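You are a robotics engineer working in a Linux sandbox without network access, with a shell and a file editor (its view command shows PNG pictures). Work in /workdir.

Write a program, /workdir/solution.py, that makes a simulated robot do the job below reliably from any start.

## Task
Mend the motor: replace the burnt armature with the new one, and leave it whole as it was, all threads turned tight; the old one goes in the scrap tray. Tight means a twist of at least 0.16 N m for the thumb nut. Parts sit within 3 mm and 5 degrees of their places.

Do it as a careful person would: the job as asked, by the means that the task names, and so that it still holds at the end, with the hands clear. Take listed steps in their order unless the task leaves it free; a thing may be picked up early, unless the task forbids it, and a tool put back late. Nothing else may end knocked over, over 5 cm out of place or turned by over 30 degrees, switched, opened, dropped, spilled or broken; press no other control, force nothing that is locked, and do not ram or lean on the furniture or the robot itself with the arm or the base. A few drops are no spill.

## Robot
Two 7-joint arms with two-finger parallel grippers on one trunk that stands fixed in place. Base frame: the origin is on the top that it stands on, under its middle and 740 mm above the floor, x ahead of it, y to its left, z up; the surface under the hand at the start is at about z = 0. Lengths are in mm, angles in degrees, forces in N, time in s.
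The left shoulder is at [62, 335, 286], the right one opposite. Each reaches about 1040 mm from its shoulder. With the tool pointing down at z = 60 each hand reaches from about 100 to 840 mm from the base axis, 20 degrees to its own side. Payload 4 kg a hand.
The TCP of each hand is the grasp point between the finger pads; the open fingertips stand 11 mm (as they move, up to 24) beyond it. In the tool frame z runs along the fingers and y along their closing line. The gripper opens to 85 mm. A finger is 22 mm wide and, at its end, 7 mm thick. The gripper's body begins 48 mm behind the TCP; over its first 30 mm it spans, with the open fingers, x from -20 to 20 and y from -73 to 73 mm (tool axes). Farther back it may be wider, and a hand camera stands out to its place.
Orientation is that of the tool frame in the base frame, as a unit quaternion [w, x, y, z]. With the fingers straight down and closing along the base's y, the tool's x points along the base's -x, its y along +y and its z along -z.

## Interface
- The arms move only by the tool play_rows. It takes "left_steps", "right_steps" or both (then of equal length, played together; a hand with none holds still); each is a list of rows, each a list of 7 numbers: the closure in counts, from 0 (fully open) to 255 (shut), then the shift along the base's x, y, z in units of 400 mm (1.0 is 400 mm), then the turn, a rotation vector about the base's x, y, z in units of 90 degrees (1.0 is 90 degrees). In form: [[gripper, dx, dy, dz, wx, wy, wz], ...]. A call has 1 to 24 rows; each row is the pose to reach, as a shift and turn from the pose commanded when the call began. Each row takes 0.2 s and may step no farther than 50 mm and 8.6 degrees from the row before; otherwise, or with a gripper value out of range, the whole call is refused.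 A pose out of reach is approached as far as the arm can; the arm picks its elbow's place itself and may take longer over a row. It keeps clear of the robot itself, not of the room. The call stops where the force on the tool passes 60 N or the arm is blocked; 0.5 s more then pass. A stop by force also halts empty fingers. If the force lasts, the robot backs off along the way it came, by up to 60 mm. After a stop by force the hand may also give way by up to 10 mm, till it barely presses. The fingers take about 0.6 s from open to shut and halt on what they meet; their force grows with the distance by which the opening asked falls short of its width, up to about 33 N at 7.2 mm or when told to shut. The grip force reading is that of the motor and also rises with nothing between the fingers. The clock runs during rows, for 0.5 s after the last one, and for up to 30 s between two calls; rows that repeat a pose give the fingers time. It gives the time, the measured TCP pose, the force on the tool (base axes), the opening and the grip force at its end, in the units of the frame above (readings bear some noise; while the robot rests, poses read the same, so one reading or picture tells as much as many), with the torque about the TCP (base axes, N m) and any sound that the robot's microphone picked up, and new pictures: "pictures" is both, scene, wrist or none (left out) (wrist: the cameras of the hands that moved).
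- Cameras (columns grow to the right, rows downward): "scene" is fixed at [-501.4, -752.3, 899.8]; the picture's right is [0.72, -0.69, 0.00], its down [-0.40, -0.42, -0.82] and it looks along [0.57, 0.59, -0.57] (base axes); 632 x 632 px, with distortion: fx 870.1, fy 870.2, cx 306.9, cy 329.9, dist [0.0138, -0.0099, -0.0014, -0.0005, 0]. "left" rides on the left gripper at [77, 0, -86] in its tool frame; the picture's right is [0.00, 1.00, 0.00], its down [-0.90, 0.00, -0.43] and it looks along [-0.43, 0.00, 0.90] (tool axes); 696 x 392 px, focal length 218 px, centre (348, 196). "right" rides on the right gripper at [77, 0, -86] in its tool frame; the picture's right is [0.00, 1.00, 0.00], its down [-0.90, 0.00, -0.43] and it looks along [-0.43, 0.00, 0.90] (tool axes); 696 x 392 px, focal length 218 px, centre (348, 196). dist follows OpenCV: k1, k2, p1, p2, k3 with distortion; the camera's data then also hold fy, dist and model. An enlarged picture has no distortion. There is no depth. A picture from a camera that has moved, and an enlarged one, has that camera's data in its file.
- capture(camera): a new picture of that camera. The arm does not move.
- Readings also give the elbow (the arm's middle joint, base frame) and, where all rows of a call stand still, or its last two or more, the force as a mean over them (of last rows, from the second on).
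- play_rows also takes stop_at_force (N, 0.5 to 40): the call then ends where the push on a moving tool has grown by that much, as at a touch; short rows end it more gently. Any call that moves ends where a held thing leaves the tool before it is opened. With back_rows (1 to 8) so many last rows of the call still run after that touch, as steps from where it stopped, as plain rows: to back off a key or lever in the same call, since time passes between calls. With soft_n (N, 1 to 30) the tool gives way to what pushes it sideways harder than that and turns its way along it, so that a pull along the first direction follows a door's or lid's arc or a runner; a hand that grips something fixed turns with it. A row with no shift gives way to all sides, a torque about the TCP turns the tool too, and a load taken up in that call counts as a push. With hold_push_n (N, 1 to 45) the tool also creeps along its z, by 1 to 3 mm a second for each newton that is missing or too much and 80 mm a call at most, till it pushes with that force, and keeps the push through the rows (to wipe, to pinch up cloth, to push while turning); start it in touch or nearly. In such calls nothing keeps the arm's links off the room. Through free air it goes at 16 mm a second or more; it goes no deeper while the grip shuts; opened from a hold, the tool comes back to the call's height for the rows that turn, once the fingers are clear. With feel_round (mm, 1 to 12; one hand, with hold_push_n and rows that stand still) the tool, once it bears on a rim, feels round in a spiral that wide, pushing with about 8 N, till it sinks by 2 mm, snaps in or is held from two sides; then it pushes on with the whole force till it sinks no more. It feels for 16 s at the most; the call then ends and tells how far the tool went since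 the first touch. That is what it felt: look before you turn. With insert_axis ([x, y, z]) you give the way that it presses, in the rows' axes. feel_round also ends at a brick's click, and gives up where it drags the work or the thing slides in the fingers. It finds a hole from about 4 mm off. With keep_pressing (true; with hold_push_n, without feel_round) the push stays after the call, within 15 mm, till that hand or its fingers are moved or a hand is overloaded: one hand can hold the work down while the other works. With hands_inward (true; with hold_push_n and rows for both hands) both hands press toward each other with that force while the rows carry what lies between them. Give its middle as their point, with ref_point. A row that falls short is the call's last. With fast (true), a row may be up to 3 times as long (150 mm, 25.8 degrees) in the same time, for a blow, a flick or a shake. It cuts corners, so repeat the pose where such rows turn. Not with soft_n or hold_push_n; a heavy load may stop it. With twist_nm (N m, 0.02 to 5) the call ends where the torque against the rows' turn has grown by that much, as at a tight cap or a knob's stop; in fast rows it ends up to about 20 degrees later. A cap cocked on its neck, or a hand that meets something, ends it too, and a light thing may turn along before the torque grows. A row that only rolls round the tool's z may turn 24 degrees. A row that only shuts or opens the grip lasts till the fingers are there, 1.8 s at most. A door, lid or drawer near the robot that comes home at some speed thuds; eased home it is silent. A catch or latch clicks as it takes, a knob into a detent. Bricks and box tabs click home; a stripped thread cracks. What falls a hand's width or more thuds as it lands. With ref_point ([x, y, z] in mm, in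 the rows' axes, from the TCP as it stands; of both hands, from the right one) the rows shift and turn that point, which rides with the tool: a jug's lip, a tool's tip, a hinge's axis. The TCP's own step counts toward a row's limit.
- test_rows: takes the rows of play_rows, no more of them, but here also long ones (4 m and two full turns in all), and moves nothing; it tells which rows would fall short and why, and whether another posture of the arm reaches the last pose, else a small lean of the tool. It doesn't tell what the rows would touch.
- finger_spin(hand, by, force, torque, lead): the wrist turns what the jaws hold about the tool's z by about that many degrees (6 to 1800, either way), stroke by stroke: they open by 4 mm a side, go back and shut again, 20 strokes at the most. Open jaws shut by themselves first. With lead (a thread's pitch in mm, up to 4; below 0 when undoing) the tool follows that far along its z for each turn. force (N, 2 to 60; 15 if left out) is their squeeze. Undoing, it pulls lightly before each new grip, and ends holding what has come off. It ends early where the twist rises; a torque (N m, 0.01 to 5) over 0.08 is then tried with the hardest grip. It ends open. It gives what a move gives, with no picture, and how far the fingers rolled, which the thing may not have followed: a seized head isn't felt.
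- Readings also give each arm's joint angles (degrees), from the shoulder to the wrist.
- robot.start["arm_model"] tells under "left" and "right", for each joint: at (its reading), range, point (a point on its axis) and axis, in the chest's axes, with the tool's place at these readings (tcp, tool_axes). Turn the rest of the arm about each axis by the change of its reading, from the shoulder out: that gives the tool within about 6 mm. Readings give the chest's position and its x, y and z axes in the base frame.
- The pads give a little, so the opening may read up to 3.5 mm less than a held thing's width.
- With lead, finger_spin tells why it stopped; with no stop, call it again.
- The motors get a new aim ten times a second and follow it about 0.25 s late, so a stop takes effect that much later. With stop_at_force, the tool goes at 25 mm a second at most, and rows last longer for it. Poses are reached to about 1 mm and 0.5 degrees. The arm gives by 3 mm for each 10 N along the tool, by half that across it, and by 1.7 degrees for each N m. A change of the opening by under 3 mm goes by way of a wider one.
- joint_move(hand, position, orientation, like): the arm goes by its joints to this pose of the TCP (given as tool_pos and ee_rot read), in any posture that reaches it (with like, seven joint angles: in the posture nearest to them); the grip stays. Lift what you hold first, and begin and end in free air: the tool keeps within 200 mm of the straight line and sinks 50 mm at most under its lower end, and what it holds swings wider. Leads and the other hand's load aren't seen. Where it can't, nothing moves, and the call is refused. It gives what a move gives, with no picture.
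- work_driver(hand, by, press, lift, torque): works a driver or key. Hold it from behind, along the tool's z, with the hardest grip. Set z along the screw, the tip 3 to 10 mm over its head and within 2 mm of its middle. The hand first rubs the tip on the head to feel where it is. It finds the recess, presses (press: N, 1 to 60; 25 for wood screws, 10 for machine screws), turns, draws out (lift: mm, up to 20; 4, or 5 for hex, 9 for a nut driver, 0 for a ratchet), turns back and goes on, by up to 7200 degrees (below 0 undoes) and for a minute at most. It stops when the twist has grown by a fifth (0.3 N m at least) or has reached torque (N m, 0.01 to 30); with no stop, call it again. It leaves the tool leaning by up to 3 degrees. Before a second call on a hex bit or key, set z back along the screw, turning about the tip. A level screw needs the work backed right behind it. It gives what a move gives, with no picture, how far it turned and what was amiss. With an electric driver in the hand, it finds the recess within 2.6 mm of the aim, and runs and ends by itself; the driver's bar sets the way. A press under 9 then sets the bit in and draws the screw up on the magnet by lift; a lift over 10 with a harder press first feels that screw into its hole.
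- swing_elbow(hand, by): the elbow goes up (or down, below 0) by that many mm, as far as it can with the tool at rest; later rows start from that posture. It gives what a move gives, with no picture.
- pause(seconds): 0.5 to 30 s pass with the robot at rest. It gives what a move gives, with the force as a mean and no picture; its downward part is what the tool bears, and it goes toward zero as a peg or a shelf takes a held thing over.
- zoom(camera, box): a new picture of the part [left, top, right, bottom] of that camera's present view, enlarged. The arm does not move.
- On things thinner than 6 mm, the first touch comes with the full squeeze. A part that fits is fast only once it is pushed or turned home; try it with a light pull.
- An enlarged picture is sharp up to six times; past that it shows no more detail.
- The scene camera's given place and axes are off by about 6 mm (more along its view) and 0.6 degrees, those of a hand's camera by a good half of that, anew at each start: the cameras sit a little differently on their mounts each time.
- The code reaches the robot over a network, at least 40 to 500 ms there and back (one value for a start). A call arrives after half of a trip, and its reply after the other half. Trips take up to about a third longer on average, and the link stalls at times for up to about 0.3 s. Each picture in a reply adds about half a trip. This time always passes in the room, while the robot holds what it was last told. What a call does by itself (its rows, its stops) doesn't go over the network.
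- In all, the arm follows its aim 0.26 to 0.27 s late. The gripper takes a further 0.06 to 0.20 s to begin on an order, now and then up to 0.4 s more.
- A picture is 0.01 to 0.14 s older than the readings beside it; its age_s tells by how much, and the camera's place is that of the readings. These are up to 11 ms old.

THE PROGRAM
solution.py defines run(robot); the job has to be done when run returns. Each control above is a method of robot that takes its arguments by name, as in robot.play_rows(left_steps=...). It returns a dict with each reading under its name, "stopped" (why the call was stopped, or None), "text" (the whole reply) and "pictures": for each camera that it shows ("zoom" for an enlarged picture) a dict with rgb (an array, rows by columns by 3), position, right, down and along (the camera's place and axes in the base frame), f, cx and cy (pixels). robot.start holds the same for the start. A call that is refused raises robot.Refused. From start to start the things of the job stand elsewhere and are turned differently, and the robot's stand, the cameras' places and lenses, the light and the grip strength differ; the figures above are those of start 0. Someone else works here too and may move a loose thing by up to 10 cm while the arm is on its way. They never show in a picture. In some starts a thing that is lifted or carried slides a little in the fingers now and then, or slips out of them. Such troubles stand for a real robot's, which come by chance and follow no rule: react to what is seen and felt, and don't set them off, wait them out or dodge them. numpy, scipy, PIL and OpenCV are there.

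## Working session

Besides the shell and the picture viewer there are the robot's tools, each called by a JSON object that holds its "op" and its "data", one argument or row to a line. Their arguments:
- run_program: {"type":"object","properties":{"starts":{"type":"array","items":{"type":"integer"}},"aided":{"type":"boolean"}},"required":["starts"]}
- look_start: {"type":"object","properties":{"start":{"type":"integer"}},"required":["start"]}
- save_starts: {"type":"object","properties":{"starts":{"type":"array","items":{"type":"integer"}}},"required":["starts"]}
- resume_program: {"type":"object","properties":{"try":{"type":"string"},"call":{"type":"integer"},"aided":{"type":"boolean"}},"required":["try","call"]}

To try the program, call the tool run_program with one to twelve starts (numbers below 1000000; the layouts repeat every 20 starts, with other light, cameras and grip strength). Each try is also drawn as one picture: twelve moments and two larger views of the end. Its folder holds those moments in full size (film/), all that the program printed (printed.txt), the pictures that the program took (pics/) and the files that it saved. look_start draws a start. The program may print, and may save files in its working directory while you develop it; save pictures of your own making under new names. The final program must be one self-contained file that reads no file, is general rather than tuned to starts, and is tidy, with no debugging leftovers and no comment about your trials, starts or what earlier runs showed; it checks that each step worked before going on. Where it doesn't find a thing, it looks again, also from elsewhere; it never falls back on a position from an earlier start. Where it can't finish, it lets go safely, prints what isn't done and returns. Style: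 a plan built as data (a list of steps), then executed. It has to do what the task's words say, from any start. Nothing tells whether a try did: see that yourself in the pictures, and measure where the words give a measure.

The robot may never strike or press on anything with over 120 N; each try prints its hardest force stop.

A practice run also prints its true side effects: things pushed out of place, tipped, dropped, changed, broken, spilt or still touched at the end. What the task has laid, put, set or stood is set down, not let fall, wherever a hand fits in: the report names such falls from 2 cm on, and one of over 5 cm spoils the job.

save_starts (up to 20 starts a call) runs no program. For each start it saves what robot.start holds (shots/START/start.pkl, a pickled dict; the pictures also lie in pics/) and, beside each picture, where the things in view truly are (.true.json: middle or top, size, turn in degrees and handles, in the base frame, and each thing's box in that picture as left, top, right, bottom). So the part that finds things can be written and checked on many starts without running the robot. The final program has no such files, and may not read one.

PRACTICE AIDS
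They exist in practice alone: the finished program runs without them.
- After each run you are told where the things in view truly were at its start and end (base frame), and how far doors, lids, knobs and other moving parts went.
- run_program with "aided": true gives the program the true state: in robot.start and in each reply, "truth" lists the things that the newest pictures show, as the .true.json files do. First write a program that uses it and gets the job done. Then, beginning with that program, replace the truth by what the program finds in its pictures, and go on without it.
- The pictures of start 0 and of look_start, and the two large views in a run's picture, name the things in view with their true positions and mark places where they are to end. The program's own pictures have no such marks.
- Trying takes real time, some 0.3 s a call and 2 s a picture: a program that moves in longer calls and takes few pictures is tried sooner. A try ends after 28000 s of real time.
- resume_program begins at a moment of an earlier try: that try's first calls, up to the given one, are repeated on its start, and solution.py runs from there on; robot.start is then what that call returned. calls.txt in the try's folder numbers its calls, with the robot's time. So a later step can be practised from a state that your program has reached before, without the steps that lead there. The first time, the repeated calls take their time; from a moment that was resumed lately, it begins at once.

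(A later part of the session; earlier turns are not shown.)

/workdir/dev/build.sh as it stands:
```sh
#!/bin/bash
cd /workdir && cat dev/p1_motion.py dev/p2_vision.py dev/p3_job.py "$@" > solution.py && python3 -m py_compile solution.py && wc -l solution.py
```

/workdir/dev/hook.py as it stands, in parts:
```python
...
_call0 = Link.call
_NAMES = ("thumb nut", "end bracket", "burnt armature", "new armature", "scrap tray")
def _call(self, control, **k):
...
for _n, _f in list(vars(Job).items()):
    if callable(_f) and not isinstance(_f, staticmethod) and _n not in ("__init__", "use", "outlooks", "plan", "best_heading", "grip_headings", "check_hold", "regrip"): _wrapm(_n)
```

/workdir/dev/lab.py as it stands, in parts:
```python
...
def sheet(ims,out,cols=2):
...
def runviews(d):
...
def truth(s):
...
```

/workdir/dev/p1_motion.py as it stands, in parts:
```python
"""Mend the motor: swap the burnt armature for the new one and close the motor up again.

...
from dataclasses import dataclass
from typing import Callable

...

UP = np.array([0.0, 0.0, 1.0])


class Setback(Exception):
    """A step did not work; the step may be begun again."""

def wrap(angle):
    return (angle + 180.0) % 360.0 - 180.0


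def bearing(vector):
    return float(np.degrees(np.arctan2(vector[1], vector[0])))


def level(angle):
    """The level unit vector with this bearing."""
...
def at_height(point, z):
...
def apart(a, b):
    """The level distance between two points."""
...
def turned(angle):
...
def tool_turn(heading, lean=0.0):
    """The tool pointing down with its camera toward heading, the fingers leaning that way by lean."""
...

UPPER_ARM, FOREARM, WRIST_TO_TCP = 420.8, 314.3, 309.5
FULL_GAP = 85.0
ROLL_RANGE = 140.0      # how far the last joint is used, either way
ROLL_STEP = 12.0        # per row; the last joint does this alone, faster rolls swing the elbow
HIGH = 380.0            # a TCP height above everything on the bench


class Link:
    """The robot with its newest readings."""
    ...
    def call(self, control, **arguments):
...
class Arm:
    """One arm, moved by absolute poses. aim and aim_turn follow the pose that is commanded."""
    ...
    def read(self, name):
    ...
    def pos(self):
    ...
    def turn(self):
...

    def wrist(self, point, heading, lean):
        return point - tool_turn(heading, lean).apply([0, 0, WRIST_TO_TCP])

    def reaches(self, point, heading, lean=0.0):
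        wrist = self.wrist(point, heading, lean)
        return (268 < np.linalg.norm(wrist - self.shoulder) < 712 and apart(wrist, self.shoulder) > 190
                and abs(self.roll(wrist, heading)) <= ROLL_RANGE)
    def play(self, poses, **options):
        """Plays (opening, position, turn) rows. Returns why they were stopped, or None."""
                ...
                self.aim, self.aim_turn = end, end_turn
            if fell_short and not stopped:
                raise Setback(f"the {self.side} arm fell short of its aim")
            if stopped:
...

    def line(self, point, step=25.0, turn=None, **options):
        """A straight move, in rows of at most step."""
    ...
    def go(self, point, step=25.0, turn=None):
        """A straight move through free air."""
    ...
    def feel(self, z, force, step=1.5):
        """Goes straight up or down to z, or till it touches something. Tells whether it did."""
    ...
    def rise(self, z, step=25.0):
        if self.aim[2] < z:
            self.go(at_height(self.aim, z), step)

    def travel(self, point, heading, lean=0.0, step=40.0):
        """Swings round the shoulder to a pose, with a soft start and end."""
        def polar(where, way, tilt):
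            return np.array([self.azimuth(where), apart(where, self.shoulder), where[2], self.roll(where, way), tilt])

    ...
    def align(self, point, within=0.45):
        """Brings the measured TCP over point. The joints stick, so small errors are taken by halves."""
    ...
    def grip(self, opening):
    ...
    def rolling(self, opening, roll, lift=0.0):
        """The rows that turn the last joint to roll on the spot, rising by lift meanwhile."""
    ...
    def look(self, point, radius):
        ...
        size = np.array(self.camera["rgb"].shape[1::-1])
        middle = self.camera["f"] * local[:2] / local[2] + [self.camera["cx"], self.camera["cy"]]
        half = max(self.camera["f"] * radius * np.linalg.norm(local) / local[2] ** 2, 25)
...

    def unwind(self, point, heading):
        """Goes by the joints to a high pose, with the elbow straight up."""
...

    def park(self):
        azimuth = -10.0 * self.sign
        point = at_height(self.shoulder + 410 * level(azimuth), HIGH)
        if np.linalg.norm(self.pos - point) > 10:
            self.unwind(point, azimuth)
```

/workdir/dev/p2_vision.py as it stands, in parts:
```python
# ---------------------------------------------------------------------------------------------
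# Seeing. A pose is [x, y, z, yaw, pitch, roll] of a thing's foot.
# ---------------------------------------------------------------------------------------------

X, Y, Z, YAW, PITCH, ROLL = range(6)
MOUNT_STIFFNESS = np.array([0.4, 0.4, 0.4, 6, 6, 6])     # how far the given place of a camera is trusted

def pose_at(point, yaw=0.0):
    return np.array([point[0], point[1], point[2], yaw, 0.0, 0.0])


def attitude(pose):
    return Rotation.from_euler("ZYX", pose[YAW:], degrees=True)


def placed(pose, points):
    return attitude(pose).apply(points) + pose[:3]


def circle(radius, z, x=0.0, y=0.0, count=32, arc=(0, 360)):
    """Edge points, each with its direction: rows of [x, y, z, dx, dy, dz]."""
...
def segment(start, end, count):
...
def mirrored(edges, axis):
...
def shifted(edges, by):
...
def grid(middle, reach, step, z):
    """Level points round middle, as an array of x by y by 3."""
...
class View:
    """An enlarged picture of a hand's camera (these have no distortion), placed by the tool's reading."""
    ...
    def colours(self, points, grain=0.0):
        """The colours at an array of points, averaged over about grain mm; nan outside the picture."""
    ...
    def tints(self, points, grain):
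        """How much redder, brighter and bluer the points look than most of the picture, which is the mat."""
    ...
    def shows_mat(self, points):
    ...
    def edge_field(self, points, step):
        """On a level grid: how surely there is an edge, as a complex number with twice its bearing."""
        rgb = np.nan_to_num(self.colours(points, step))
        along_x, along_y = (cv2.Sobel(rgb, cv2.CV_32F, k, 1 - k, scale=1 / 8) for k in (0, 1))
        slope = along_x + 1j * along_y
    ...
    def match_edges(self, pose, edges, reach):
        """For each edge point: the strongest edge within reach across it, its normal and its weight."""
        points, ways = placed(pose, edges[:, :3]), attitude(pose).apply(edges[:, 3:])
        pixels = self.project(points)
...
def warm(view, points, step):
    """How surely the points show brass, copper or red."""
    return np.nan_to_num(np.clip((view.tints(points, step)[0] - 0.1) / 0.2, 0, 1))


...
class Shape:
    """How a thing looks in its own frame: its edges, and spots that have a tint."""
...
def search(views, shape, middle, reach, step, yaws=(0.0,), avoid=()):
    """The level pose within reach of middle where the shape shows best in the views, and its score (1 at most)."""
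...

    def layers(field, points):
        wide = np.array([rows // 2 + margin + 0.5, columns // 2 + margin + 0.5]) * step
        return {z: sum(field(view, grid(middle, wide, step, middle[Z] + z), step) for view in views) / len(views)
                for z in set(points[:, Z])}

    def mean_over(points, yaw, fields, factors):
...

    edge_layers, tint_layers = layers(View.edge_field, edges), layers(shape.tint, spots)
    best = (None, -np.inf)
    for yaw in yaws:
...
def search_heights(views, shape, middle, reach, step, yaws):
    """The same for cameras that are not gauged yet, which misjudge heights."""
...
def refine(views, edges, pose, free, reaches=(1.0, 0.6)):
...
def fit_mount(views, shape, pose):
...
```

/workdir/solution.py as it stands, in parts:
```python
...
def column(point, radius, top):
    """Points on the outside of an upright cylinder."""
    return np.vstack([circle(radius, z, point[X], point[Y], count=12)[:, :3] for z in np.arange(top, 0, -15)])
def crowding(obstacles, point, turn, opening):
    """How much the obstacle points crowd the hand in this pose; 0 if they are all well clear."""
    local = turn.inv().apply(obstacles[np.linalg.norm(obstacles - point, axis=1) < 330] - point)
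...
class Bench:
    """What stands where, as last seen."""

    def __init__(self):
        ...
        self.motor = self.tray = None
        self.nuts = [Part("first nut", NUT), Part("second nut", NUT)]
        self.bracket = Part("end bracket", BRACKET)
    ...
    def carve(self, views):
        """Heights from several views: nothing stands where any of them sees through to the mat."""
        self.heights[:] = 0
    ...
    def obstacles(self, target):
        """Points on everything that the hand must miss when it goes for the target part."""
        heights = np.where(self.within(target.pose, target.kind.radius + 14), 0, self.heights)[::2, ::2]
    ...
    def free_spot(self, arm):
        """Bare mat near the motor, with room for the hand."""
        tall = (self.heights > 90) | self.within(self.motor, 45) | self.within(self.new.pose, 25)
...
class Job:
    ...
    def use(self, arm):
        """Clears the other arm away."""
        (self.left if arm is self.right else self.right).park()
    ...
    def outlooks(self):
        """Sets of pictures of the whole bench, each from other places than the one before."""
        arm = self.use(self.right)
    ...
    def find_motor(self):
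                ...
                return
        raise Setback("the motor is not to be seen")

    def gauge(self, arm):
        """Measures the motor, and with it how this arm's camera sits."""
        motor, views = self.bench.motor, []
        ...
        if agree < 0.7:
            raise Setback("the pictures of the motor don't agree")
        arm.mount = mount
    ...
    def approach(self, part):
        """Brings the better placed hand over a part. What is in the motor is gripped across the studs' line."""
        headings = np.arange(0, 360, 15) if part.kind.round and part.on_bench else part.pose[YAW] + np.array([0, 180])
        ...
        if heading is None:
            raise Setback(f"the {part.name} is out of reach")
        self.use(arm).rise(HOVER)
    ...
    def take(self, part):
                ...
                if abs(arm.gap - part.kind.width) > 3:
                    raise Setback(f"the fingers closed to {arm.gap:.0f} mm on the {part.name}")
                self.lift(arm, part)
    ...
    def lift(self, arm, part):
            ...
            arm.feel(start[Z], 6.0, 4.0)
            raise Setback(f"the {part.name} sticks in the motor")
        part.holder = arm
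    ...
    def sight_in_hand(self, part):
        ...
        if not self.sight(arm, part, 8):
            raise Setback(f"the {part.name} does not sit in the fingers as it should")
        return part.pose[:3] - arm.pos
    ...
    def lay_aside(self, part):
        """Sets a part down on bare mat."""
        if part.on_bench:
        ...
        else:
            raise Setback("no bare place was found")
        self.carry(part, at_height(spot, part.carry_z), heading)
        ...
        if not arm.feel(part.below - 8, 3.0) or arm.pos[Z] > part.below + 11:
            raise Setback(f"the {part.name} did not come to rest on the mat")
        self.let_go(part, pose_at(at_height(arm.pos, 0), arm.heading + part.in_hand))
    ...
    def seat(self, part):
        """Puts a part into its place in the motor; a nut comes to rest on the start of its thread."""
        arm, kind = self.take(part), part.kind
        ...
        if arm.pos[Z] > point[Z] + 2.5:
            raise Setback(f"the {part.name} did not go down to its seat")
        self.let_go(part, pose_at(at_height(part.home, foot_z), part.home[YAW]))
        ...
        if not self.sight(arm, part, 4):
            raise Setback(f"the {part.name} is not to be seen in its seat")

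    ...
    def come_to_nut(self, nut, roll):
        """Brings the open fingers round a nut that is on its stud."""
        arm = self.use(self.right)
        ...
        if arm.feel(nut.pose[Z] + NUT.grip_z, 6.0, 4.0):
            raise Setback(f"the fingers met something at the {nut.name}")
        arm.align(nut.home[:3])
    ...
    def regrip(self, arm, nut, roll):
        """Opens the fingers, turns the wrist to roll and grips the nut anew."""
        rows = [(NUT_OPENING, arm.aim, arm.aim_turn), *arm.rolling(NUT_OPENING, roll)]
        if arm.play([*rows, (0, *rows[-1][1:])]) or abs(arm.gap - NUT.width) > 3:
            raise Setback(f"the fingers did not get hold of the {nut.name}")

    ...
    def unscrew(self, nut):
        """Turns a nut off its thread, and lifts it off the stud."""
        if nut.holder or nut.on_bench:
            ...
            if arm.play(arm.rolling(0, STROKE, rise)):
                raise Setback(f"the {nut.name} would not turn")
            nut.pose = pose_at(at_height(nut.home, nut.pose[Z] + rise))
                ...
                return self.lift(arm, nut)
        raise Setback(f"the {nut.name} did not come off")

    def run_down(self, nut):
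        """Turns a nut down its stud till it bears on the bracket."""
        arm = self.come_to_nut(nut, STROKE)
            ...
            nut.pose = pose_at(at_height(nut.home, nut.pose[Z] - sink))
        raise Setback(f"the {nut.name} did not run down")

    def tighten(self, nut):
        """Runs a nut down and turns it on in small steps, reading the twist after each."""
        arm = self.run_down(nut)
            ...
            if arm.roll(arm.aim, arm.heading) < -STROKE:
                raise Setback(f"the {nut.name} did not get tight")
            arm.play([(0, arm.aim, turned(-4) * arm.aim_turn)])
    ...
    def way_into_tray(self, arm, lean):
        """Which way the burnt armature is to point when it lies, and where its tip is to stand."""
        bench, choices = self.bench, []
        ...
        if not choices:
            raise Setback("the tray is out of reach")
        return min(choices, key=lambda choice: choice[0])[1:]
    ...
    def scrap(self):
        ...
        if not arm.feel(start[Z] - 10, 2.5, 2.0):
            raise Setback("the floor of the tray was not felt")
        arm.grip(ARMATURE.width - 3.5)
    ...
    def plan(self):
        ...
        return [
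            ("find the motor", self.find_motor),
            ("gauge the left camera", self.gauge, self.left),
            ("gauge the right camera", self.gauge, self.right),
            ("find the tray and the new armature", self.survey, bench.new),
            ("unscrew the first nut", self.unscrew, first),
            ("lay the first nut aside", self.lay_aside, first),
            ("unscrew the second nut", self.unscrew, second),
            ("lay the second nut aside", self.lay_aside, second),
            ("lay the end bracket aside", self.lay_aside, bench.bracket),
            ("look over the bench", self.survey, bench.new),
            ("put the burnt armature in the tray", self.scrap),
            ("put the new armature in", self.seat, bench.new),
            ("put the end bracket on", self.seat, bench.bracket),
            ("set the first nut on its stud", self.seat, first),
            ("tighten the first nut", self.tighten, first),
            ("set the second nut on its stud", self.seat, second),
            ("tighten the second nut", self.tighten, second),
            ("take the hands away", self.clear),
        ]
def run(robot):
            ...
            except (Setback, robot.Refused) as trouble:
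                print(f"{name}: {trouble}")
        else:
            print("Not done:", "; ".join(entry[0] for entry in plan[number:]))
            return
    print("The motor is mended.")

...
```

```bash
cd /workdir && cat > /tmp/ih.py <<'E'
import re
exec(open('/workdir/dev/lab.py').read())
K={'nut':NUT,'bracket':BRACKET,'armature':ARMATURE}
for d in sorted(glob.glob('/workdir/runs/017_*'))+sorted(glob.glob('/workdir/runs/016_*')):
    L=open(d+'/log.txt').read().split('\n'); V=None; out=[]
    for i,l in enumerate(L):
        m=re.search(r'== sight_in_hand \[.(.*).\]',l)
        if not m: continue
        V=V or runviews(d); blk='\n'.join(L[i:i+14]); v=V[int(re.search(r'view (\d+)',blk)[1])]
        pose=np.array(eval(re.search(r'refine \[(\[.*?\])',blk)[1])); kind=K[m[1].split()[-1]]
        name='thumb nut' if 'nut' in m[1] else m[1]
        tr=[np.array(eval(t)) for t in re.findall(r' T '+name+r' (\[.*?\])',blk)]
        tr=min(tr,key=lambda t:np.linalg.norm(t-v.tcp)) if tr else np.full(3,np.nan)
        p,a=refine([v],kind.shape.edges,pose,(X,Y,Z) if kind.round else (X,Y,Z,YAW),(1.2,0.9))
        out.append('%s dz%+.1f(true%+.1f) dxy%.1f a%.2f'%(m[1][:3],p[2]-pose[2],tr[2]-kind.height/2-pose[2],apart(p,pose),a))
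    print(d[-2:],' | '.join(out))
E
python3 /tmp/ih.py
```

```text
40 new dz+0.3(true+0.3) dxy0.3 a0.80 | end dz+0.2(true+0.2) dxy0.1 a0.81 | fir dz+0.1(true+0.2) dxy0.1 a0.90 | sec dz+0.1(true-0.2) dxy0.0 a0.88
41 
42 new dz-0.0(true-0.3) dxy0.0 a0.83 | end dz-0.3(true+1.6) dxy0.3 a0.82 | fir dz-0.9(true-0.6) dxy0.8 a0.90 | sec dz-0.5(true+0.1) dxy0.4 a0.92
43 
44 new dz+0.4(true-0.1) dxy0.4 a0.75 | end dz-0.2(true-0.4) dxy0.1 a0.77 | fir dz-0.4(true-0.4) dxy0.3 a0.81 | sec dz-1.4(true-0.5) dxy1.1 a0.87
45 new dz+0.4(true+0.3) dxy0.4 a0.72 | end dz-0.4(true+0.5) dxy0.2 a0.80 | fir dz-1.6(true-0.4) dxy1.2 a0.96 | sec dz-0.8(true-0.4) dxy0.6 a0.94
47 new dz-0.9(true+0.2) dxy0.7 a0.88 | end dz-0.1(true+0.6) dxy0.0 a0.83 | fir dz-0.3(true+0.4) dxy0.2 a0.92 | sec dz-0.2(true-0.2) dxy0.1 a0.83
48 new dz-0.5(true-0.5) dxy0.5 a0.87 | end dz-0.1(true+0.4) dxy0.1 a0.81 | fir dz-1.2(true+0.2) dxy1.0 a0.92 | sec dz-0.1(true+0.1) dxy0.1 a0.90
49 new dz-0.1(true+0.1) dxy0.1 a0.87 | end dz-0.2(true+0.0) dxy0.1 a0.83 | fir dz-0.7(true+0.8) dxy0.5 a0.88 | sec dz-0.1(true+1.0) dxy0.1 a0.94
50 new dz+0.0(true+0.0) dxy0.0 a0.85 | end dz+0.1(true+1.3) dxy0.1 a0.77 | fir dz+0.0(true-0.3) dxy0.0 a0.92 | sec dz-0.1(true-0.1) dxy0.1 a0.88
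51 new dz-0.2(true+0.3) dxy0.2 a0.87 | end dz-0.3(true+0.4) dxy0.2 a0.83 | fir dz-0.3(true-0.4) dxy0.2 a0.88 | sec dz+0.3(true+0.3) dxy0.2 a0.87
54 new dz-0.2(true-0.1) dxy0.2 a0.88 | end dz+0.2(true+0.0) dxy0.2 a0.77 | fir dz-0.1(true-0.5) dxy0.1 a0.88 | sec dz-0.3(true-0.1) dxy0.2 a0.90
32 new dz+0.1(true+0.5) dxy0.1 a0.80 | end dz-0.7(true-0.7) dxy0.4 a0.82 | fir dz-1.1(true-0.3) dxy0.8 a0.92 | sec dz-0.5(true+0.3) dxy0.3 a0.94
33 new dz-0.7(true-0.7) dxy0.5 a0.85 | end dz+0.7(true+0.9) dxy0.5 a0.79 | fir dz-1.1(true-1.1) dxy0.8 a0.85 | sec dz+0.4(true+0.6) dxy0.3 a0.87
```

```bash
cd /workdir && python3 - <<'E'
p='dev/p1_motion.py'; s=open(p).read()
s=s.replace('''UPPER_ARM, FOREARM, WRIST_TO_TCP = 420.8, 314.3, 309.5
''','''WRIST_TO_TCP = 309.5
''')
s=s.replace('''HIGH = 380.0            # a TCP height above everything on the bench
''','''HIGH = 380.0            # a TCP height above everything on the bench
PARKED_JOINTS = [-10.0, 13.0, 0.0, 78.0, 0.0, 89.0, 0.0]
''')
s=s.replace('''            if fell_short and not stopped:
''','''            if stopped and "left the tool" in stopped:
                raise Setback(f"what the {self.side} hand held has slipped out")
            if fell_short and not stopped:
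''')
a=s.index("    def unwind(self"); 
s=s[:a]+'''    def park(self):
        """Draws the hand up and takes it aside by the joints, which sets the elbow upright again."""
        azimuth = -10.0 * self.sign
        point = at_height(self.shoulder + 410 * level(azimuth), HIGH)
        if np.linalg.norm(self.pos - point) < 10:
            return
        self.rise(260, 40)
        self.travel(self.toward(self.aim, 260, 480, HIGH), self.heading)
        try:
            self.link.call("joint_move", hand=self.side, position=point.tolist(), like=PARKED_JOINTS,
                           orientation=tool_turn(azimuth).as_quat()[[3, 0, 1, 2]].tolist())
            self.aim, self.aim_turn = self.pos, self.turn
        except self.link.robot.Refused:
            self.travel(point, azimuth)
'''
s=s.replace('''    def wrist(self, point, heading, lean):
        return point - tool_turn(heading, lean).apply([0, 0, WRIST_TO_TCP])

    def reaches(self, point, heading, lean=0.0):
        wrist = self.wrist(point, heading, lean)
''','''    def toward(self, point, nearest, farthest, z):
        """The place at height z over point, or as near to that as these distances from the shoulder allow."""
        out = np.clip(apart(point, self.shoulder), nearest, farthest)
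        return at_height(self.shoulder + out * level(self.azimuth(point)), z)

    def reaches(self, point, heading, lean=0.0):
        wrist = point - tool_turn(heading, lean).apply([0, 0, WRIST_TO_TCP])
''')
s=s.replace('''def bearing(vector):''','''def nearest_turn(angle, period):
    """The smallest turn that does the same as angle to a thing that looks the same after each period."""
    return (angle + period / 2) % period - period / 2


def bearing(vector):''')
s=s.replace('''def wrap(angle):
    return (angle + 180.0) % 360.0 - 180.0


def nearest_turn(angle, period):''','''def wrap(angle, period=360.0):''')
open(p,'w').write(s)

p='dev/p2_vision.py'; s=open(p).read()
s=s.replace("X, Y, Z, YAW, PITCH, ROLL = range(6)\n","")
s=s.replace("# Seeing. A pose is [x, y, z, yaw, pitch, roll] of a thing's foot.","# Seeing. A pose is [x, y, z, yaw] of a thing's foot.")
s=s.replace('''    return np.array([point[0], point[1], point[2], yaw, 0.0, 0.0])


def attitude(pose):
    return Rotation.from_euler("ZYX", pose[YAW:], degrees=True)


def placed(pose, points):
    return attitude(pose).apply(points) + pose[:3]
''','''    return np.array([point[X], point[Y], point[Z], yaw], float)


def placed(pose, points):
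    return turned(pose[YAW]).apply(points) + pose[:3]
''')
s=s.replace("attitude(pose).apply(edges[:, 3:])","turned(pose[YAW]).apply(edges[:, 3:])")
s=s.replace("        rgb = np.nan_to_num(self.colours(points, step))\n","        rgb = self.colours(points, step)\n")
s=s.replace('''    return np.nan_to_num(np.clip((view.tints(points, step)[0] - 0.1) / 0.2, 0, 1))
''','''    return np.clip((view.tints(points, step)[0] - 0.1) / 0.2, 0, 1)


def unlike_mat(view, points, step):
    """How surely the points show something other than the mat."""
    return np.where(np.isnan(view.colours(points, step)[..., 0]), np.nan, ~view.shows_mat(points))
''')
s=s.replace('''    def layers(field, points):
        wide = np.array([rows // 2 + margin + 0.5, columns // 2 + margin + 0.5]) * step
        return {z: sum(field(view, grid(middle, wide, step, middle[Z] + z), step) for view in views) / len(views)
                for z in set(points[:, Z])}
''','''    def layer(field, z):
        """A field at this height, as a mean over the views that show each place."""
        wide = np.array([rows // 2 + margin + 0.5, columns // 2 + margin + 0.5]) * step
        values = np.array([field(view, grid(middle, wide, step, middle[Z] + z), step) for view in views])
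        counts = np.maximum((~np.isnan(values)).sum(axis=0), min(len(views), 2))
        return np.nansum(values, axis=0) / counts.astype(np.float32)
''')
s=s.replace('''    edge_layers, tint_layers = layers(View.edge_field, edges), layers(shape.tint, spots)
''','''    edge_layers = {z: layer(View.edge_field, z) for z in set(edges[:, Z])}
    tint_layers = {z: layer(shape.tint, z) for z in set(spots[:, Z])}
''')
open(p,'w').write(s)
p='dev/p1_motion.py'; s=open(p).read()
s=s.replace("UP = np.array([0.0, 0.0, 1.0])\n","X, Y, Z, YAW = range(4)\nUP = np.array([0.0, 0.0, 1.0])\n")
s=s.replace("self.aim[2]","self.aim[Z]").replace("where[2]","where[Z]").replace("local[2]","local[Z]")
open(p,'w').write(s)
E
cp dev/p3_job.py dev/p3_old.py
cat > dev/p3_job.py <<'E'


# ---------------------------------------------------------------------------------------------
# The things of the job
# ---------------------------------------------------------------------------------------------

STUD_OFFSET, STUD_TOP, MOTOR_TOP = 36.0, 143.0, 146.0
BRACKET_SEAT, NUT_SEAT, ARMATURE_SEAT = 122.0, 132.0, 16.0
NUT_LOOSE = 138.5       # the foot of a nut that rests on the start of the thread
THREAD_PITCH = 1.0
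TIGHT = 0.25            # well over the 0.16 asked for
TRAY_HALF, TRAY_RIM, TRAY_FLOOR = np.array([85.0, 50.0]), 28.0, 4.0
SHAFT_RADIUS, CORE_RADIUS = 4.0, 17.5
CORE_END, PINCH = 22.0, 97.0    # from an armature's tip: where its core begins, and where the pads hold it

NUT_EDGES = np.vstack([circle(11.9, 14), circle(3.45, 14, count=20)])
BOSS_EDGES = np.vstack([circle(10.7, 14), circle(8.45, 14), circle(4.7, 14, count=20)])
BRACKET_EDGES = np.vstack([BOSS_EDGES, mirrored(circle(3.4, 10, STUD_OFFSET, count=20), X),
                           mirrored(segment((-45, 13, 10), (45, 13, 10), 20), Y),
                           mirrored(segment((48, -10, 10), (48, 10, 10), 8), X)])
ARMATURE_EDGES = np.vstack([circle(11.3, 103.7, count=40), circle(3.95, 117, count=20)])
LYING_EDGES = mirrored(np.vstack([segment((PINCH - start, radius, CORE_RADIUS), (PINCH - end, radius, CORE_RADIUS), count)
                                  for start, end, radius, count in ((2, 11, 3.95, 5), (32, 68, 17, 12),
                                                                    (87, 102, 11.3, 8), (107, 116, 3.95, 5))]), Y)

MOTOR = Shape(np.vstack([mirrored(shifted(NUT_EDGES, (STUD_OFFSET, 0, NUT_SEAT)), X),
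                         shifted(BOSS_EDGES, (0, 0, BRACKET_SEAT)),
                         mirrored(segment((-22, 13, NUT_SEAT), (22, 13, NUT_SEAT), 12), Y)]))
TRAY = Shape(np.vstack([mirrored(segment((-70, 49, TRAY_RIM), (70, 49, TRAY_RIM), 28), Y),
                        mirrored(segment((84, -35, TRAY_RIM), (84, 35, TRAY_RIM), 20), X)]),
             mirrored(mirrored(segment((10, 35, 15), (70, 35, 15), 5), X), Y))


@dataclass(eq=False)
class Kind:
    """A sort of part, in one way of resting."""
    edges: np.ndarray
    spots: np.ndarray       # points on it that show its tint
    period: float           # it looks the same after this turn; 0 if it is round
    height: float
    radius: float
    grip_z: float           # the TCP's height over its foot
    width: float            # between the pads
    entry: float = 0.0      # the height of its foot where it begins to enter its seat
    push: float = 0.0       # what it takes to seat it

    @property
    def free(self):
        """What there is to measure of its pose."""
        return (X, Y, YAW) if self.period else (X, Y)

    def look(self, arm, pose, reach):
        return arm.look(pose[:3] + self.height * UP, np.abs(self.edges[:, :2]).max() + reach + 6)

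    def measure(self, view, pose, reach):
        """Its pose in the view, if it is within reach of the given one; else None."""
        yaws = pose[YAW] + (np.arange(-9, 9.1, 1.5) if self.period else np.zeros(1))
        pose, _ = search([view], Shape(self.edges), pose, (reach, reach), 0.5, yaws)
        pose, agree = refine([view], self.edges, pose, self.free, (1.2, 0.9))
        return pose if agree > 0.55 else None


NUT = Kind(NUT_EDGES, circle(8, 14, count=8), period=0, height=14, radius=12, grip_z=28, width=23.6,
           entry=STUD_TOP, push=4)
BRACKET = Kind(BRACKET_EDGES, mirrored(segment((15, 0, 10), (28, 0, 10), 4), X), period=180, height=14, radius=50,
               grip_z=25, width=26, entry=STUD_TOP, push=6)
ARMATURE = Kind(ARMATURE_EDGES, np.vstack([circle(8, 103.7, count=8), circle(13, 78, count=8)]), period=0,
                height=118, radius=18, grip_z=112, width=22.7, entry=95, push=10)
LYING = Kind(LYING_EDGES, segment((-4, 0, 29), (24, 0, 29), 8), period=360, height=29, radius=50, grip_z=32.5,
             width=22.7)


@dataclass(eq=False)
class Part:
    name: str
    kinds: tuple                # the ways in which it may rest, the proper one first
    tint: Callable
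    kind: Kind = None
    home: np.ndarray = None     # its pose in the whole motor
    pose: np.ndarray = None     # where it was last seen or put
    lost: bool = False
    holder: Arm = None
    in_hand: float = 0.0        # its yaw from the holder's heading
    below: float = 0.0          # its foot under the holder's TCP

    def __post_init__(self):
        self.kind = self.kinds[0]

    @property
    def on_bench(self):
        return not self.holder and not self.lost and self.pose is not None and self.pose[Z] <= TRAY_FLOOR

    @property
    def top(self):
        return self.pose[:3] + self.kind.height * UP

    @property
    def carry_z(self):
        return MOTOR_TOP + 16 + self.kind.grip_z


def pinch_point(tip, heading, tilt):
    """Where an armature is pinched while it lies over by tilt, away from heading, having stood upright on tip.

    It rocks first on the rim of its shaft, then on the rim of its core.
    """
    sin, cos = np.sin(np.radians(tilt)), np.cos(np.radians(tilt))
    rims = [(PINCH, SHAFT_RADIUS, SHAFT_RADIUS),
            (PINCH - CORE_END, CORE_RADIUS, SHAFT_RADIUS + np.hypot(CORE_END, CORE_RADIUS - SHAFT_RADIUS))]
    height, back = max((along * cos + radius * sin, pivot + along * sin - radius * cos)
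                       for along, radius, pivot in rims)
    return tip - back * level(heading) + height * UP


def tipping_point(tip, heading, lean, tilt):
    """The TCP for that, with the tool leaning toward heading."""
    return pinch_point(tip, heading, tilt) - tool_turn(heading, lean).apply([0, 0, ARMATURE.grip_z - PINCH])


# ---------------------------------------------------------------------------------------------
# Room for the hand
# ---------------------------------------------------------------------------------------------

BENCH_MIDDLE, BENCH_REACH, CELL = np.array([250.0, 0.0, 0.0]), (220.0, 420.0), 5.0


def column(point, radius, top):
    """Points on the outside of an upright cylinder."""
    return np.vstack([circle(radius, z, point[X], point[Y], count=12)[:, :3] for z in np.arange(top, 0, -15)])


def crowding(obstacles, point, turn, opening):
    """How much the obstacle points crowd the hand in this pose; 0 if they are all well clear."""
    local = turn.inv().apply(obstacles[np.linalg.norm(obstacles - point, axis=1) < 330] - point)
    boxes = [(-11, 11, opening / 2 + 10, 24), (-20, 20, opening / 2 + 20, 6), (-20, 20, opening / 2 + 34, -8),
             (-40, 40, 73, -40), (0, 100, 35, -62)]
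    distance = np.min([np.linalg.norm(np.maximum(0, [np.maximum(back - local[:, X], local[:, X] - front),
                                                     np.abs(local[:, Y]) - half, local[:, Z] - end]), axis=0)
                       for back, front, half, end in boxes], axis=0)
    return float((np.maximum(0, 1 - distance / 20) ** 3).sum())


class Bench:
    """What stands where, as last seen."""

    def __init__(self):
        self.cells = grid(BENCH_MIDDLE, BENCH_REACH, CELL, 0.0)
        self.heights = np.zeros(self.cells.shape[:2])
        self.motor = self.tray = None
        self.nuts = [Part("first nut", (NUT,), warm), Part("second nut", (NUT,), warm)]
        self.bracket = Part("end bracket", (BRACKET,), unlike_mat)
        self.burnt = Part("burnt armature", (ARMATURE, LYING), unlike_mat)
        self.new = Part("new armature", (ARMATURE, LYING), warm)
        self.parts = [*self.nuts, self.bracket, self.burnt, self.new]

    def set_motor(self, pose):
        self.motor = pose
        seats = [(self.nuts[0], -STUD_OFFSET, NUT_SEAT), (self.nuts[1], STUD_OFFSET, NUT_SEAT),
                 (self.bracket, 0, BRACKET_SEAT), (self.burnt, 0, ARMATURE_SEAT), (self.new, 0, ARMATURE_SEAT)]
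        for part, along, z in seats:
            part.home = pose_at(placed(pose, [along, 0, z]), pose[YAW])
            if part is not self.new:
                part.pose = part.home

    def held_by(self, arm):
        return next((part for part in self.parts if part.holder is arm), None)

    def loose(self, but=None):
        return [part for part in self.parts if part.on_bench and part is not but]

    def within(self, point, radius):
        return np.linalg.norm(self.cells[..., :2] - point[:2], axis=2) < radius

    def in_tray(self, points, margin=0.0):
        local = (points[..., :3] - self.tray[:3]) @ turned(self.tray[YAW]).as_matrix()
        return (np.abs(local[..., :2]) < TRAY_HALF + margin).all(axis=-1)

    def carve(self, views):
        """Heights from several views: nothing stands where any of them sees through to the mat."""
        self.heights[:] = 0
        standing = np.ones(self.heights.shape, bool)
        for z in range(0, 260, 20):
            standing &= ~np.any([view.shows_mat(self.cells + z * UP) for view in views], axis=0)
            self.heights += 20 * standing
        self.heights[self.within(self.motor, 62)] = 40
        self.heights[self.in_tray(self.cells, 8)] = 1

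    def obstacles(self, target):
        """Points on everything that the hand must miss when it goes for the target part."""
        heights = np.where(self.within(target.pose, target.kind.radius + 14), 0, self.heights)[::2, ::2]
        points = [self.cells[::2, ::2][heights >= z] + z * UP for z in range(20, 261, 20)]
        points += [column((0, 0), 45, 400), column(self.motor, 30, 96), placed(self.tray, TRAY.edges[:, :3])]
        points += [column(nut.home, 10, STUD_TOP) for nut in self.nuts]
        points += [column(part.pose, CORE_RADIUS, part.top[Z]) for part in self.loose(target) if part.kind is ARMATURE]
        return np.vstack(points)

    def free_spot(self, arm):
        """Bare mat near the motor, with room for the hand."""
        taken, tall = self.heights > 0, (self.heights > 90) | self.within(self.motor, 45)
        for part in self.loose():
            taken |= self.within(part.pose, part.kind.radius)
            if part.kind is ARMATURE:
                tall |= self.within(part.pose, 25)
        room = np.minimum(distance_transform_edt(~taken) * CELL, distance_transform_edt(~tall) * CELL - 40)
        merit = np.minimum(room, 70) - 0.08 * np.linalg.norm(self.cells - self.motor[:3], axis=2)
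        reach = np.linalg.norm(self.cells[..., :2] - arm.shoulder[:2], axis=2)
        merit[(reach < 290) | (reach > 600) | (self.cells[..., X] < 170)] = -np.inf
        return self.cells[np.unravel_index(merit.argmax(), merit.shape)]


# ---------------------------------------------------------------------------------------------
# The job
# ---------------------------------------------------------------------------------------------

STROKE = 120.0          # a stroke on a nut runs from this far on one side of the wrist's middle to the other
STROKE_LEAD = 2 * STROKE / 360 * THREAD_PITCH
NUT_OPENING = NUT.width + 11
LIGHT_GRIP = ARMATURE.width - 3.5       # lets an armature swivel between the pads
HOVER = MOTOR_TOP + 44                  # a TCP height at which empty fingers clear the motor
LOOKOUT = 300.0                         # one at which they clear everything
OUTLOOKS = [((310, -250), (253, -50), (253, 150)), ((230, 190), (320, 30), (330, -140), (340, -330)),
            ((200, -100), (170, 40), (150, 200))]
ATTEMPTS = 6


class Job:
    def __init__(self, robot):
        self.link = Link(robot)
        self.right, self.left = Arm(self.link, "right"), Arm(self.link, "left")
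        self.bench = Bench()

    def use(self, arm):
        """Clears the other arm away."""
        (self.left if arm is self.right else self.right).park()
        return arm

    # Finding things

    def outlooks(self):
        """Sets of pictures of the whole bench, each from other places than the one before."""
        arm = self.use(self.right)
        if not self.bench.held_by(arm):
            arm.park()
        for places in OUTLOOKS:
            views = []
            for place in places:
                arm.travel(at_height(place, 340), 0.0)
                views.append(arm.look(at_height(place, 0), 225))
            yield views

    def find_motor(self):
        for views in self.outlooks():
            pose, score = search_heights(views, MOTOR, BENCH_MIDDLE, BENCH_REACH, 2.0, np.arange(0, 180, 4))
            if score > 0.45:
                self.bench.set_motor(pose_at(at_height(pose, 0), pose[YAW]))
                return
        raise Setback("the motor is not to be seen")

    def gauge(self, arm):
        """Measures the motor, and with it how this arm's camera sits."""
        motor, views = self.bench.motor, []
        self.use(arm).rise(LOOKOUT)
        for roll, z, back in ((-125, 310, 100), (-90, 185, 0), (-35, 210, 60), (30, 185, 0), (100, 300, 90)):
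            heading = arm.azimuth(motor) + roll
            arm.travel(at_height(motor[:3] - back * level(heading), z), heading)
            views.append(arm.look(at_height(motor, MOTOR_TOP - 6), 56))
        mount, pose, agree = fit_mount(views, MOTOR, motor)
        if agree < 0.7:
            raise Setback("the pictures of the motor don't agree")
        arm.mount = mount
        self.bench.set_motor(pose)

    def surveys(self):
        """The sets of pictures that show the tray; with each, the tray and what else stands about are mapped."""
        for views in self.outlooks():
            tray, score = search(views, TRAY, BENCH_MIDDLE, BENCH_REACH, 2.0, np.arange(0, 180, 2))
            if score > 0.4:
                self.bench.tray = tray
                self.bench.carve(views)
                yield views

    def survey(self):
        if next(self.surveys(), None) is None:
            raise Setback("the tray is not to be seen")

    def guesses(self, part):
        """How and where a part may rest: as it last did, or as the pictures of the bench suggest."""
        last_yaw = 0.0
        if part.pose is not None:
            last_yaw = part.pose[YAW]
            yield part.kind, part.pose
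        for views in self.surveys():
            for kind in part.kinds:
                avoid = [other.pose for other in self.bench.loose(part) if other.kind is kind]
                yaws = last_yaw + np.arange(-kind.period / 2, kind.period / 2 + 1, 3)
                for _ in range(2):
                    pose, score = search(views, Shape(kind.edges, kind.spots, part.tint), BENCH_MIDDLE, BENCH_REACH,
                                         1.5, yaws, avoid)
                    if score < 0.2:
                        break
                    avoid.append(pose)
                    yield kind, pose_at(at_height(pose, TRAY_FLOOR * self.bench.in_tray(pose)), pose[YAW])

    def find(self, part):
        """Tries one guess after another with a look from above."""
        arm = self.use(self.right)
        for kind, pose in self.guesses(part):
            arm.rise(LOOKOUT, 40)
            arm.travel(arm.toward(pose, 300, 520, LOOKOUT), arm.azimuth(pose))
            pose = kind.measure(kind.look(arm, pose, 12), pose, 12)
            if pose is not None:
                part.kind, part.pose, part.lost = kind, pose, False
                return
        raise Setback(f"the {part.name} is not to be seen")

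    def sight(self, arm, part, reach):
        """Measures a part that has to be within reach of where it is thought to be."""
        pose = part.kind.measure(part.kind.look(arm, part.pose, reach), part.pose, reach)
        if pose is None:
            part.lost = True
            raise Setback(f"the {part.name} is not where it was")
        part.pose = pose

    def sight_in_hand(self, part):
        """The pose of a held part, which may have slid down between the pads."""
        arm, kind = part.holder, part.kind
        gripped = pose_at(arm.pos - part.below * UP, arm.heading + part.in_hand)
        view = kind.look(arm, gripped, 10)
        pose, _ = search([view], Shape(kind.edges), gripped, (10, 10), 0.5, [gripped[YAW]])
        slid, _ = refine([view], kind.edges, pose, (*kind.free, Z), (2.0, 1.2, 0.9))
        pose = kind.measure(view, slid if slid[Z] < gripped[Z] - 2 else gripped, 8)
        if pose is None:
            raise Setback(f"the {part.name} does not sit in the fingers as it should")
        part.below = arm.pos[Z] - pose[Z]
        return pose

    def check_seat(self, arm, part):
        """Looks whether a part sits where it was put."""
        put = part.pose
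        self.sight(arm, part, 5)
        if apart(part.pose, put) > 2.5:
            raise Setback(f"the {part.name} does not sit as it should")

    def check_tray(self, arm):
        tray = self.bench.tray
        _, score = search([arm.look(tray[:3], 110)], TRAY, tray, (6, 6), 1.5, tray[YAW] + np.arange(-4, 5, 2))
        if score < 0.25:
            arm.rise(self.bench.burnt.carry_z)
            self.survey()
            raise Setback("the tray is not where it was")

    # Taking and putting

    def grips(self, arm, part, foot, headings):
        """(cost, heading) for each heading at which the arm can work on a part there; room for the hand is cheap."""
        obstacles, point = self.bench.obstacles(part), foot[:3] + part.kind.grip_z * UP
        return [(crowding(obstacles, point, tool_turn(heading), part.kind.width + 16)
                 + abs(arm.roll(point, heading)) / 400, heading) for heading in headings
                if arm.reaches(point, heading) and arm.reaches(at_height(point, part.carry_z), heading)]

    def approach(self, part):
        """Brings the better placed hand over a part. What is in the motor is gripped across the studs' line."""
        any_way = part.on_bench and not part.kind.period
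        headings = np.arange(0, 360, 15) if any_way else part.pose[YAW] + np.array([0, 180])
        choices = []
        for arm in (self.right, self.left):
            for cost, heading in self.grips(arm, part, part.pose, headings):
                if part.kind is BRACKET:
                    cost += 2 * (abs(arm.roll(part.home, heading + part.home[YAW] - part.pose[YAW])) > ROLL_RANGE)
                if arm is self.left:
                    cost += 1000 if part is self.bench.burnt and part.kind is ARMATURE else 1
                choices.append((cost, heading, arm))
        if not choices:
            raise Setback(f"the {part.name} is out of reach")
        _, heading, arm = min(choices, key=lambda choice: choice[0])
        self.use(arm).rise(HOVER)
        arm.opening = part.kind.width + 16
        arm.travel(at_height(part.pose, HOVER), heading)
        return arm

    def reach_round(self, part):
        """Brings open fingers down round a part, looking as they go. Returns their arm."""
        arm, kind = self.approach(part), part.kind
        self.sight(arm, part, 12)
        twist = wrap(part.pose[YAW] - arm.heading, 180) if kind.period else 0.0
        arm.go(part.top + 32 * UP, turn=turned(twist) * arm.aim_turn)
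        arm.align(part.pose[:3], 1.5)
        self.sight(arm, part, 4)
        if arm.feel(part.pose[Z] + kind.grip_z, 6.0, 4.0):
            raise Setback(f"the hand met something at the {part.name}")
        self.sight(arm, part, 4)
        arm.align(part.pose[:3])
        arm.grip(kind.width + 4)
        return arm

    def stand_up(self, part):
        """Pinches a fallen armature lightly and raises it on its tip."""
        arm, heading = self.reach_round(part), part.pose[YAW]
        tip = at_height(part.pose[:3] - pinch_point(np.zeros(3), heading, 90), part.pose[Z])
        arm.grip(LIGHT_GRIP)
        part.lost = True
        arm.play([(arm.opening, tipping_point(tip, heading, 0, tilt), arm.aim_turn)
                  for tilt in np.linspace(90, 0, 37)[1:]], stop_at_force=10.0)
        arm.grip(ARMATURE.width + 12)
        arm.rise(HOVER, 10)
        part.kind, part.pose, part.lost = ARMATURE, pose_at(tip), False

    def take(self, part):
        """Grips a part where it rests, and lifts it. Returns the arm that holds it."""
        if part.holder:
            return part.holder
        if part.kind is LYING:
            self.stand_up(part)
        arm = self.reach_round(part)
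        arm.grip(0)
        if abs(arm.gap - part.kind.width) > 3:
            raise Setback(f"the fingers closed to {arm.gap:.0f} mm on the {part.name}")
        if not self.lift(arm, part, 15.0):
            raise Setback(f"the {part.name} sticks in the motor")
        return arm

    def lift(self, arm, part, pull):
        """Lifts the part that the fingers have shut on, unless the motor holds it with more than pull."""
        start, in_motor = arm.aim, not part.on_bench
        part.holder, part.in_hand, part.below = arm, wrap(part.pose[YAW] - arm.heading), arm.pos[Z] - part.pose[Z]
        if in_motor and arm.feel(part.kind.entry + part.below + 6, pull, pull / 4):
            part.holder = None
            arm.go(start, 2)
            return False
        arm.rise(part.carry_z)
        self.check_hold(part)
        return True

    def check_hold(self, part):
        if part.holder.gap < part.kind.width - 5:
            raise Setback(f"the {part.name} has slipped out of the fingers")

    def carry(self, part, point, heading, lean=0.0):
        part.holder.travel(point, heading, lean)
        self.check_hold(part)

    def let_go(self, part, pose):
        part.holder.grip(part.kind.width + 12)
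        part.holder, part.pose = None, pose

    def lay_aside(self, part):
        """Sets a part down on bare mat."""
        if part.on_bench:
            return
        arm = self.take(part)
        for _ in range(5):
            spot = self.bench.free_spot(arm)
            _, heading = min(self.grips(arm, part, spot, arm.azimuth(spot) + np.arange(-90, 91, 15)))
            self.carry(part, at_height(spot - 50 * level(heading), part.carry_z), heading)
            if arm.look(spot, 100).shows_mat(grid(spot, (30, 30), 3, 0)).mean() > 0.95:
                break
            self.bench.heights[self.bench.within(spot, 45)] = 120
        else:
            raise Setback("no bare place was found")
        self.carry(part, at_height(spot, part.carry_z), heading)
        arm.go(at_height(spot, part.below + 20))
        self.check_hold(part)
        if not arm.feel(part.below - 8, 3.0) or arm.pos[Z] > part.below + 16:
            raise Setback(f"the {part.name} did not come to rest on the mat")
        self.let_go(part, pose_at(at_height(arm.pos, 0), arm.heading + part.in_hand))
        arm.rise(HOVER)

    def seat(self, part):
        """Puts a part into its place in the motor; a nut comes to rest on the start of its thread."""
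        if part.holder:
            self.lay_aside(part)
        arm = self.take(part)
        kind = part.kind
        goal = pose_at(at_height(part.home, NUT_LOOSE if kind is NUT else part.home[Z]), part.home[YAW])
        heading = arm.azimuth(goal) if kind is NUT else goal[YAW] - (part.in_hand if kind.period else 0)
        if abs(arm.roll(goal, heading)) > (ROLL_RANGE if kind.period else 90):
            heading += 180
        self.carry(part, at_height(goal, part.carry_z), heading)
        held, part.pose = self.sight_in_hand(part), goal
        twist = turned(wrap(goal[YAW] - held[YAW], kind.period) if kind.period else 0)
        point = goal[:3] - twist.apply(held[:3] - arm.pos)
        arm.go(at_height(point, arm.aim[Z]), turn=twist * arm.aim_turn)
        arm.align(point, 1.5)
        if not arm.feel(kind.entry + part.below + 4, 4.0, 4.0):
            arm.align(point)
            arm.feel(point[Z] - 5, kind.push, 1.5 if kind is NUT else 3.0)
        if arm.pos[Z] > point[Z] + 2.5:
            arm.play([(arm.opening, arm.aim, arm.aim_turn)] * 2, hold_push_n=8.0, feel_round=4.0)
        self.check_hold(part)
        if arm.pos[Z] > point[Z] + 2.5:
            raise Setback(f"the {part.name} did not go down to its seat")
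        self.let_go(part, goal)
        arm.rise(HOVER, 10)
        self.check_seat(arm, part)

    # The nuts

    def come_to_nut(self, nut, roll):
        """Brings the open fingers round a nut that is on its stud."""
        arm = self.use(self.right)
        arm.rise(HOVER)
        arm.opening = NUT_OPENING
        arm.travel(at_height(nut.home, HOVER), arm.azimuth(nut.home) + roll)
        self.sight(arm, nut, 5)
        arm.align(nut.home[:3], 1.5)
        if arm.feel(nut.pose[Z] + NUT.grip_z, 6.0, 4.0):
            raise Setback(f"the fingers met something at the {nut.name}")
        arm.align(nut.home[:3])
        return arm

    def regrip(self, arm, nut, roll):
        """Opens the fingers, turns the wrist to roll and grips the nut anew."""
        rows = [(NUT_OPENING, arm.aim, arm.aim_turn), *arm.rolling(NUT_OPENING, roll)]
        if arm.play([*rows, (0, *rows[-1][1:])]) or abs(arm.gap - NUT.width) > 3:
            raise Setback(f"the fingers did not get hold of the {nut.name}")

    def unscrew(self, nut):
        """Turns a nut off its thread, and lifts it off the stud."""
        if nut.holder or nut.on_bench:
            return
        arm = self.come_to_nut(nut, -STROKE)
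        for _ in range(15):
            self.regrip(arm, nut, -STROKE)
            rise = min(STROKE_LEAD, NUT_LOOSE - nut.pose[Z])
            if arm.play(arm.rolling(0, STROKE, rise)):
                raise Setback(f"the {nut.name} would not turn")
            nut.pose = pose_at(at_height(nut.home, nut.pose[Z] + rise))
            if nut.pose[Z] > NUT_LOOSE - 1 and self.lift(arm, nut, 6.0):
                return
        raise Setback(f"the {nut.name} did not come off")

    def run_down(self, nut):
        """Turns a nut down its stud till it bears on the bracket."""
        arm = self.come_to_nut(nut, STROKE)
        for _ in range(14):
            self.regrip(arm, nut, STROKE)
            sink = min(STROKE_LEAD, nut.pose[Z] - NUT_SEAT)
            if arm.play(arm.rolling(0, -STROKE, -sink), twist_nm=0.15):
                nut.pose = nut.home
                return arm
            nut.pose = pose_at(at_height(nut.home, nut.pose[Z] - sink))
        raise Setback(f"the {nut.name} did not run down")

    def tighten(self, nut):
        """Runs a nut down and turns it on in small steps, reading the twist after each."""
        if nut.holder or nut.on_bench:
            self.seat(nut)
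        arm = self.run_down(nut)
        arm.grip(NUT_OPENING)
        arm.align(nut.home[:3], 0.8)
        self.regrip(arm, nut, 60)
        twists = [0.0]
        while np.mean(twists[-2:]) < TIGHT and (len(twists) < 12 or np.mean(twists[-6:]) < 0.19):
            if arm.roll(arm.aim, arm.heading) < -STROKE:
                raise Setback(f"the {nut.name} did not get tight")
            arm.play([(0, arm.aim, turned(-4) * arm.aim_turn)])
            twists.append(arm.read("torque")[Z])
        arm.grip(NUT_OPENING)
        arm.rise(HOVER)
        self.check_seat(arm, nut)

    # The burnt armature

    def way_into_tray(self, arm, lean):
        """Which way the burnt armature is to point when it lies, and where its tip is to stand."""
        bench, choices = self.bench, []
        obstacles = bench.obstacles(bench.burnt)
        for swing in (0, 180, -12, 12, 168, 192):
            for aside in (0, -8, 8):
                heading = bench.tray[YAW] + swing
                tip = placed(bench.tray, [0, aside, TRAY_FLOOR]) + 62 * level(heading)
                points = [tipping_point(tip, heading, lean, tilt) for tilt in (lean, 55, 88)]
                if all(arm.reaches(point, heading, lean)
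                       for point in (*points, at_height(points[0], bench.burnt.carry_z))):
                    cost = sum(crowding(obstacles, point, tool_turn(heading, lean), ARMATURE.width + 8)
                               for point in points)
                    cost += abs(aside) / 20 + abs(wrap(swing, 180)) / 25 + abs(arm.roll(points[0], heading)) / 200
                    choices.append((cost, heading, tip))
        if not choices:
            raise Setback("the tray is out of reach")
        return min(choices, key=lambda choice: choice[0])[1:]

    def lay_in_tray(self, part):
        """Stands an armature's tip on the floor of the tray, and lets it lie over in a light grip."""
        arm, lean = self.take(part), 22.0
        heading, tip = self.way_into_tray(arm, lean)
        start = tipping_point(tip, heading, lean, lean)
        self.carry(part, at_height(start, part.carry_z), heading, lean)
        for lift in (55, 18):
            self.check_tray(arm)
            arm.go(start + lift * UP)
        self.check_hold(part)
        self.check_tray(arm)
        if not arm.feel(start[Z] - 10, 2.5, 2.0):
            raise Setback("the floor of the tray was not felt")
        slid = max(arm.pos[Z] - start[Z] - 1, 0)
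        arm.grip(LIGHT_GRIP)
        arm.play([(arm.opening, tipping_point(tip, heading, lean, tilt) + slid * UP, arm.aim_turn)
                  for tilt in np.linspace(lean, 86, 24)], stop_at_force=8.0)
        self.let_go(part, pose_at(at_height(pinch_point(tip, heading, 90), TRAY_FLOOR), heading))
        part.kind = LYING
        arm.go(arm.aim - arm.aim_turn.apply([0, 0, 50]), 10)
        arm.rise(220)
        arm.travel(arm.toward(arm.aim, 260, 520, 260), heading)

    def scrap(self, part):
        """Lays an armature in the tray, and looks whether it lies there."""
        def lies_in_tray():
            return part.kind is LYING and self.bench.in_tray(placed(part.pose, LYING.edges[:, :3])).all()

        if not lies_in_tray():
            self.lay_in_tray(part)
            self.find(part)
        if not lies_in_tray():
            raise Setback(f"the {part.name} does not lie in the tray")

    # The whole

    def back_off(self):
        """Fingers that carry nothing open, and the hands rise clear."""
        for arm in (self.right, self.left):
            part = self.bench.held_by(arm)
            if part and arm.gap < part.kind.width - 5:
                part.holder, part.lost = None, True
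            if part and part.holder:
                arm.rise(part.carry_z, 10)
                continue
            if arm.opening < NUT_OPENING:
                arm.grip(NUT_OPENING)
            arm.rise(HOVER, 10)

    def recover(self):
        self.back_off()
        for part in self.bench.parts:
            if part.lost:
                self.find(part)

    def clear(self):
        """Sets down what is still held, and takes the hands away."""
        self.back_off()
        for part in self.bench.parts:
            if part.holder:
                self.lay_aside(part)
        for arm in (self.right, self.left):
            arm.park()

    def plan(self):
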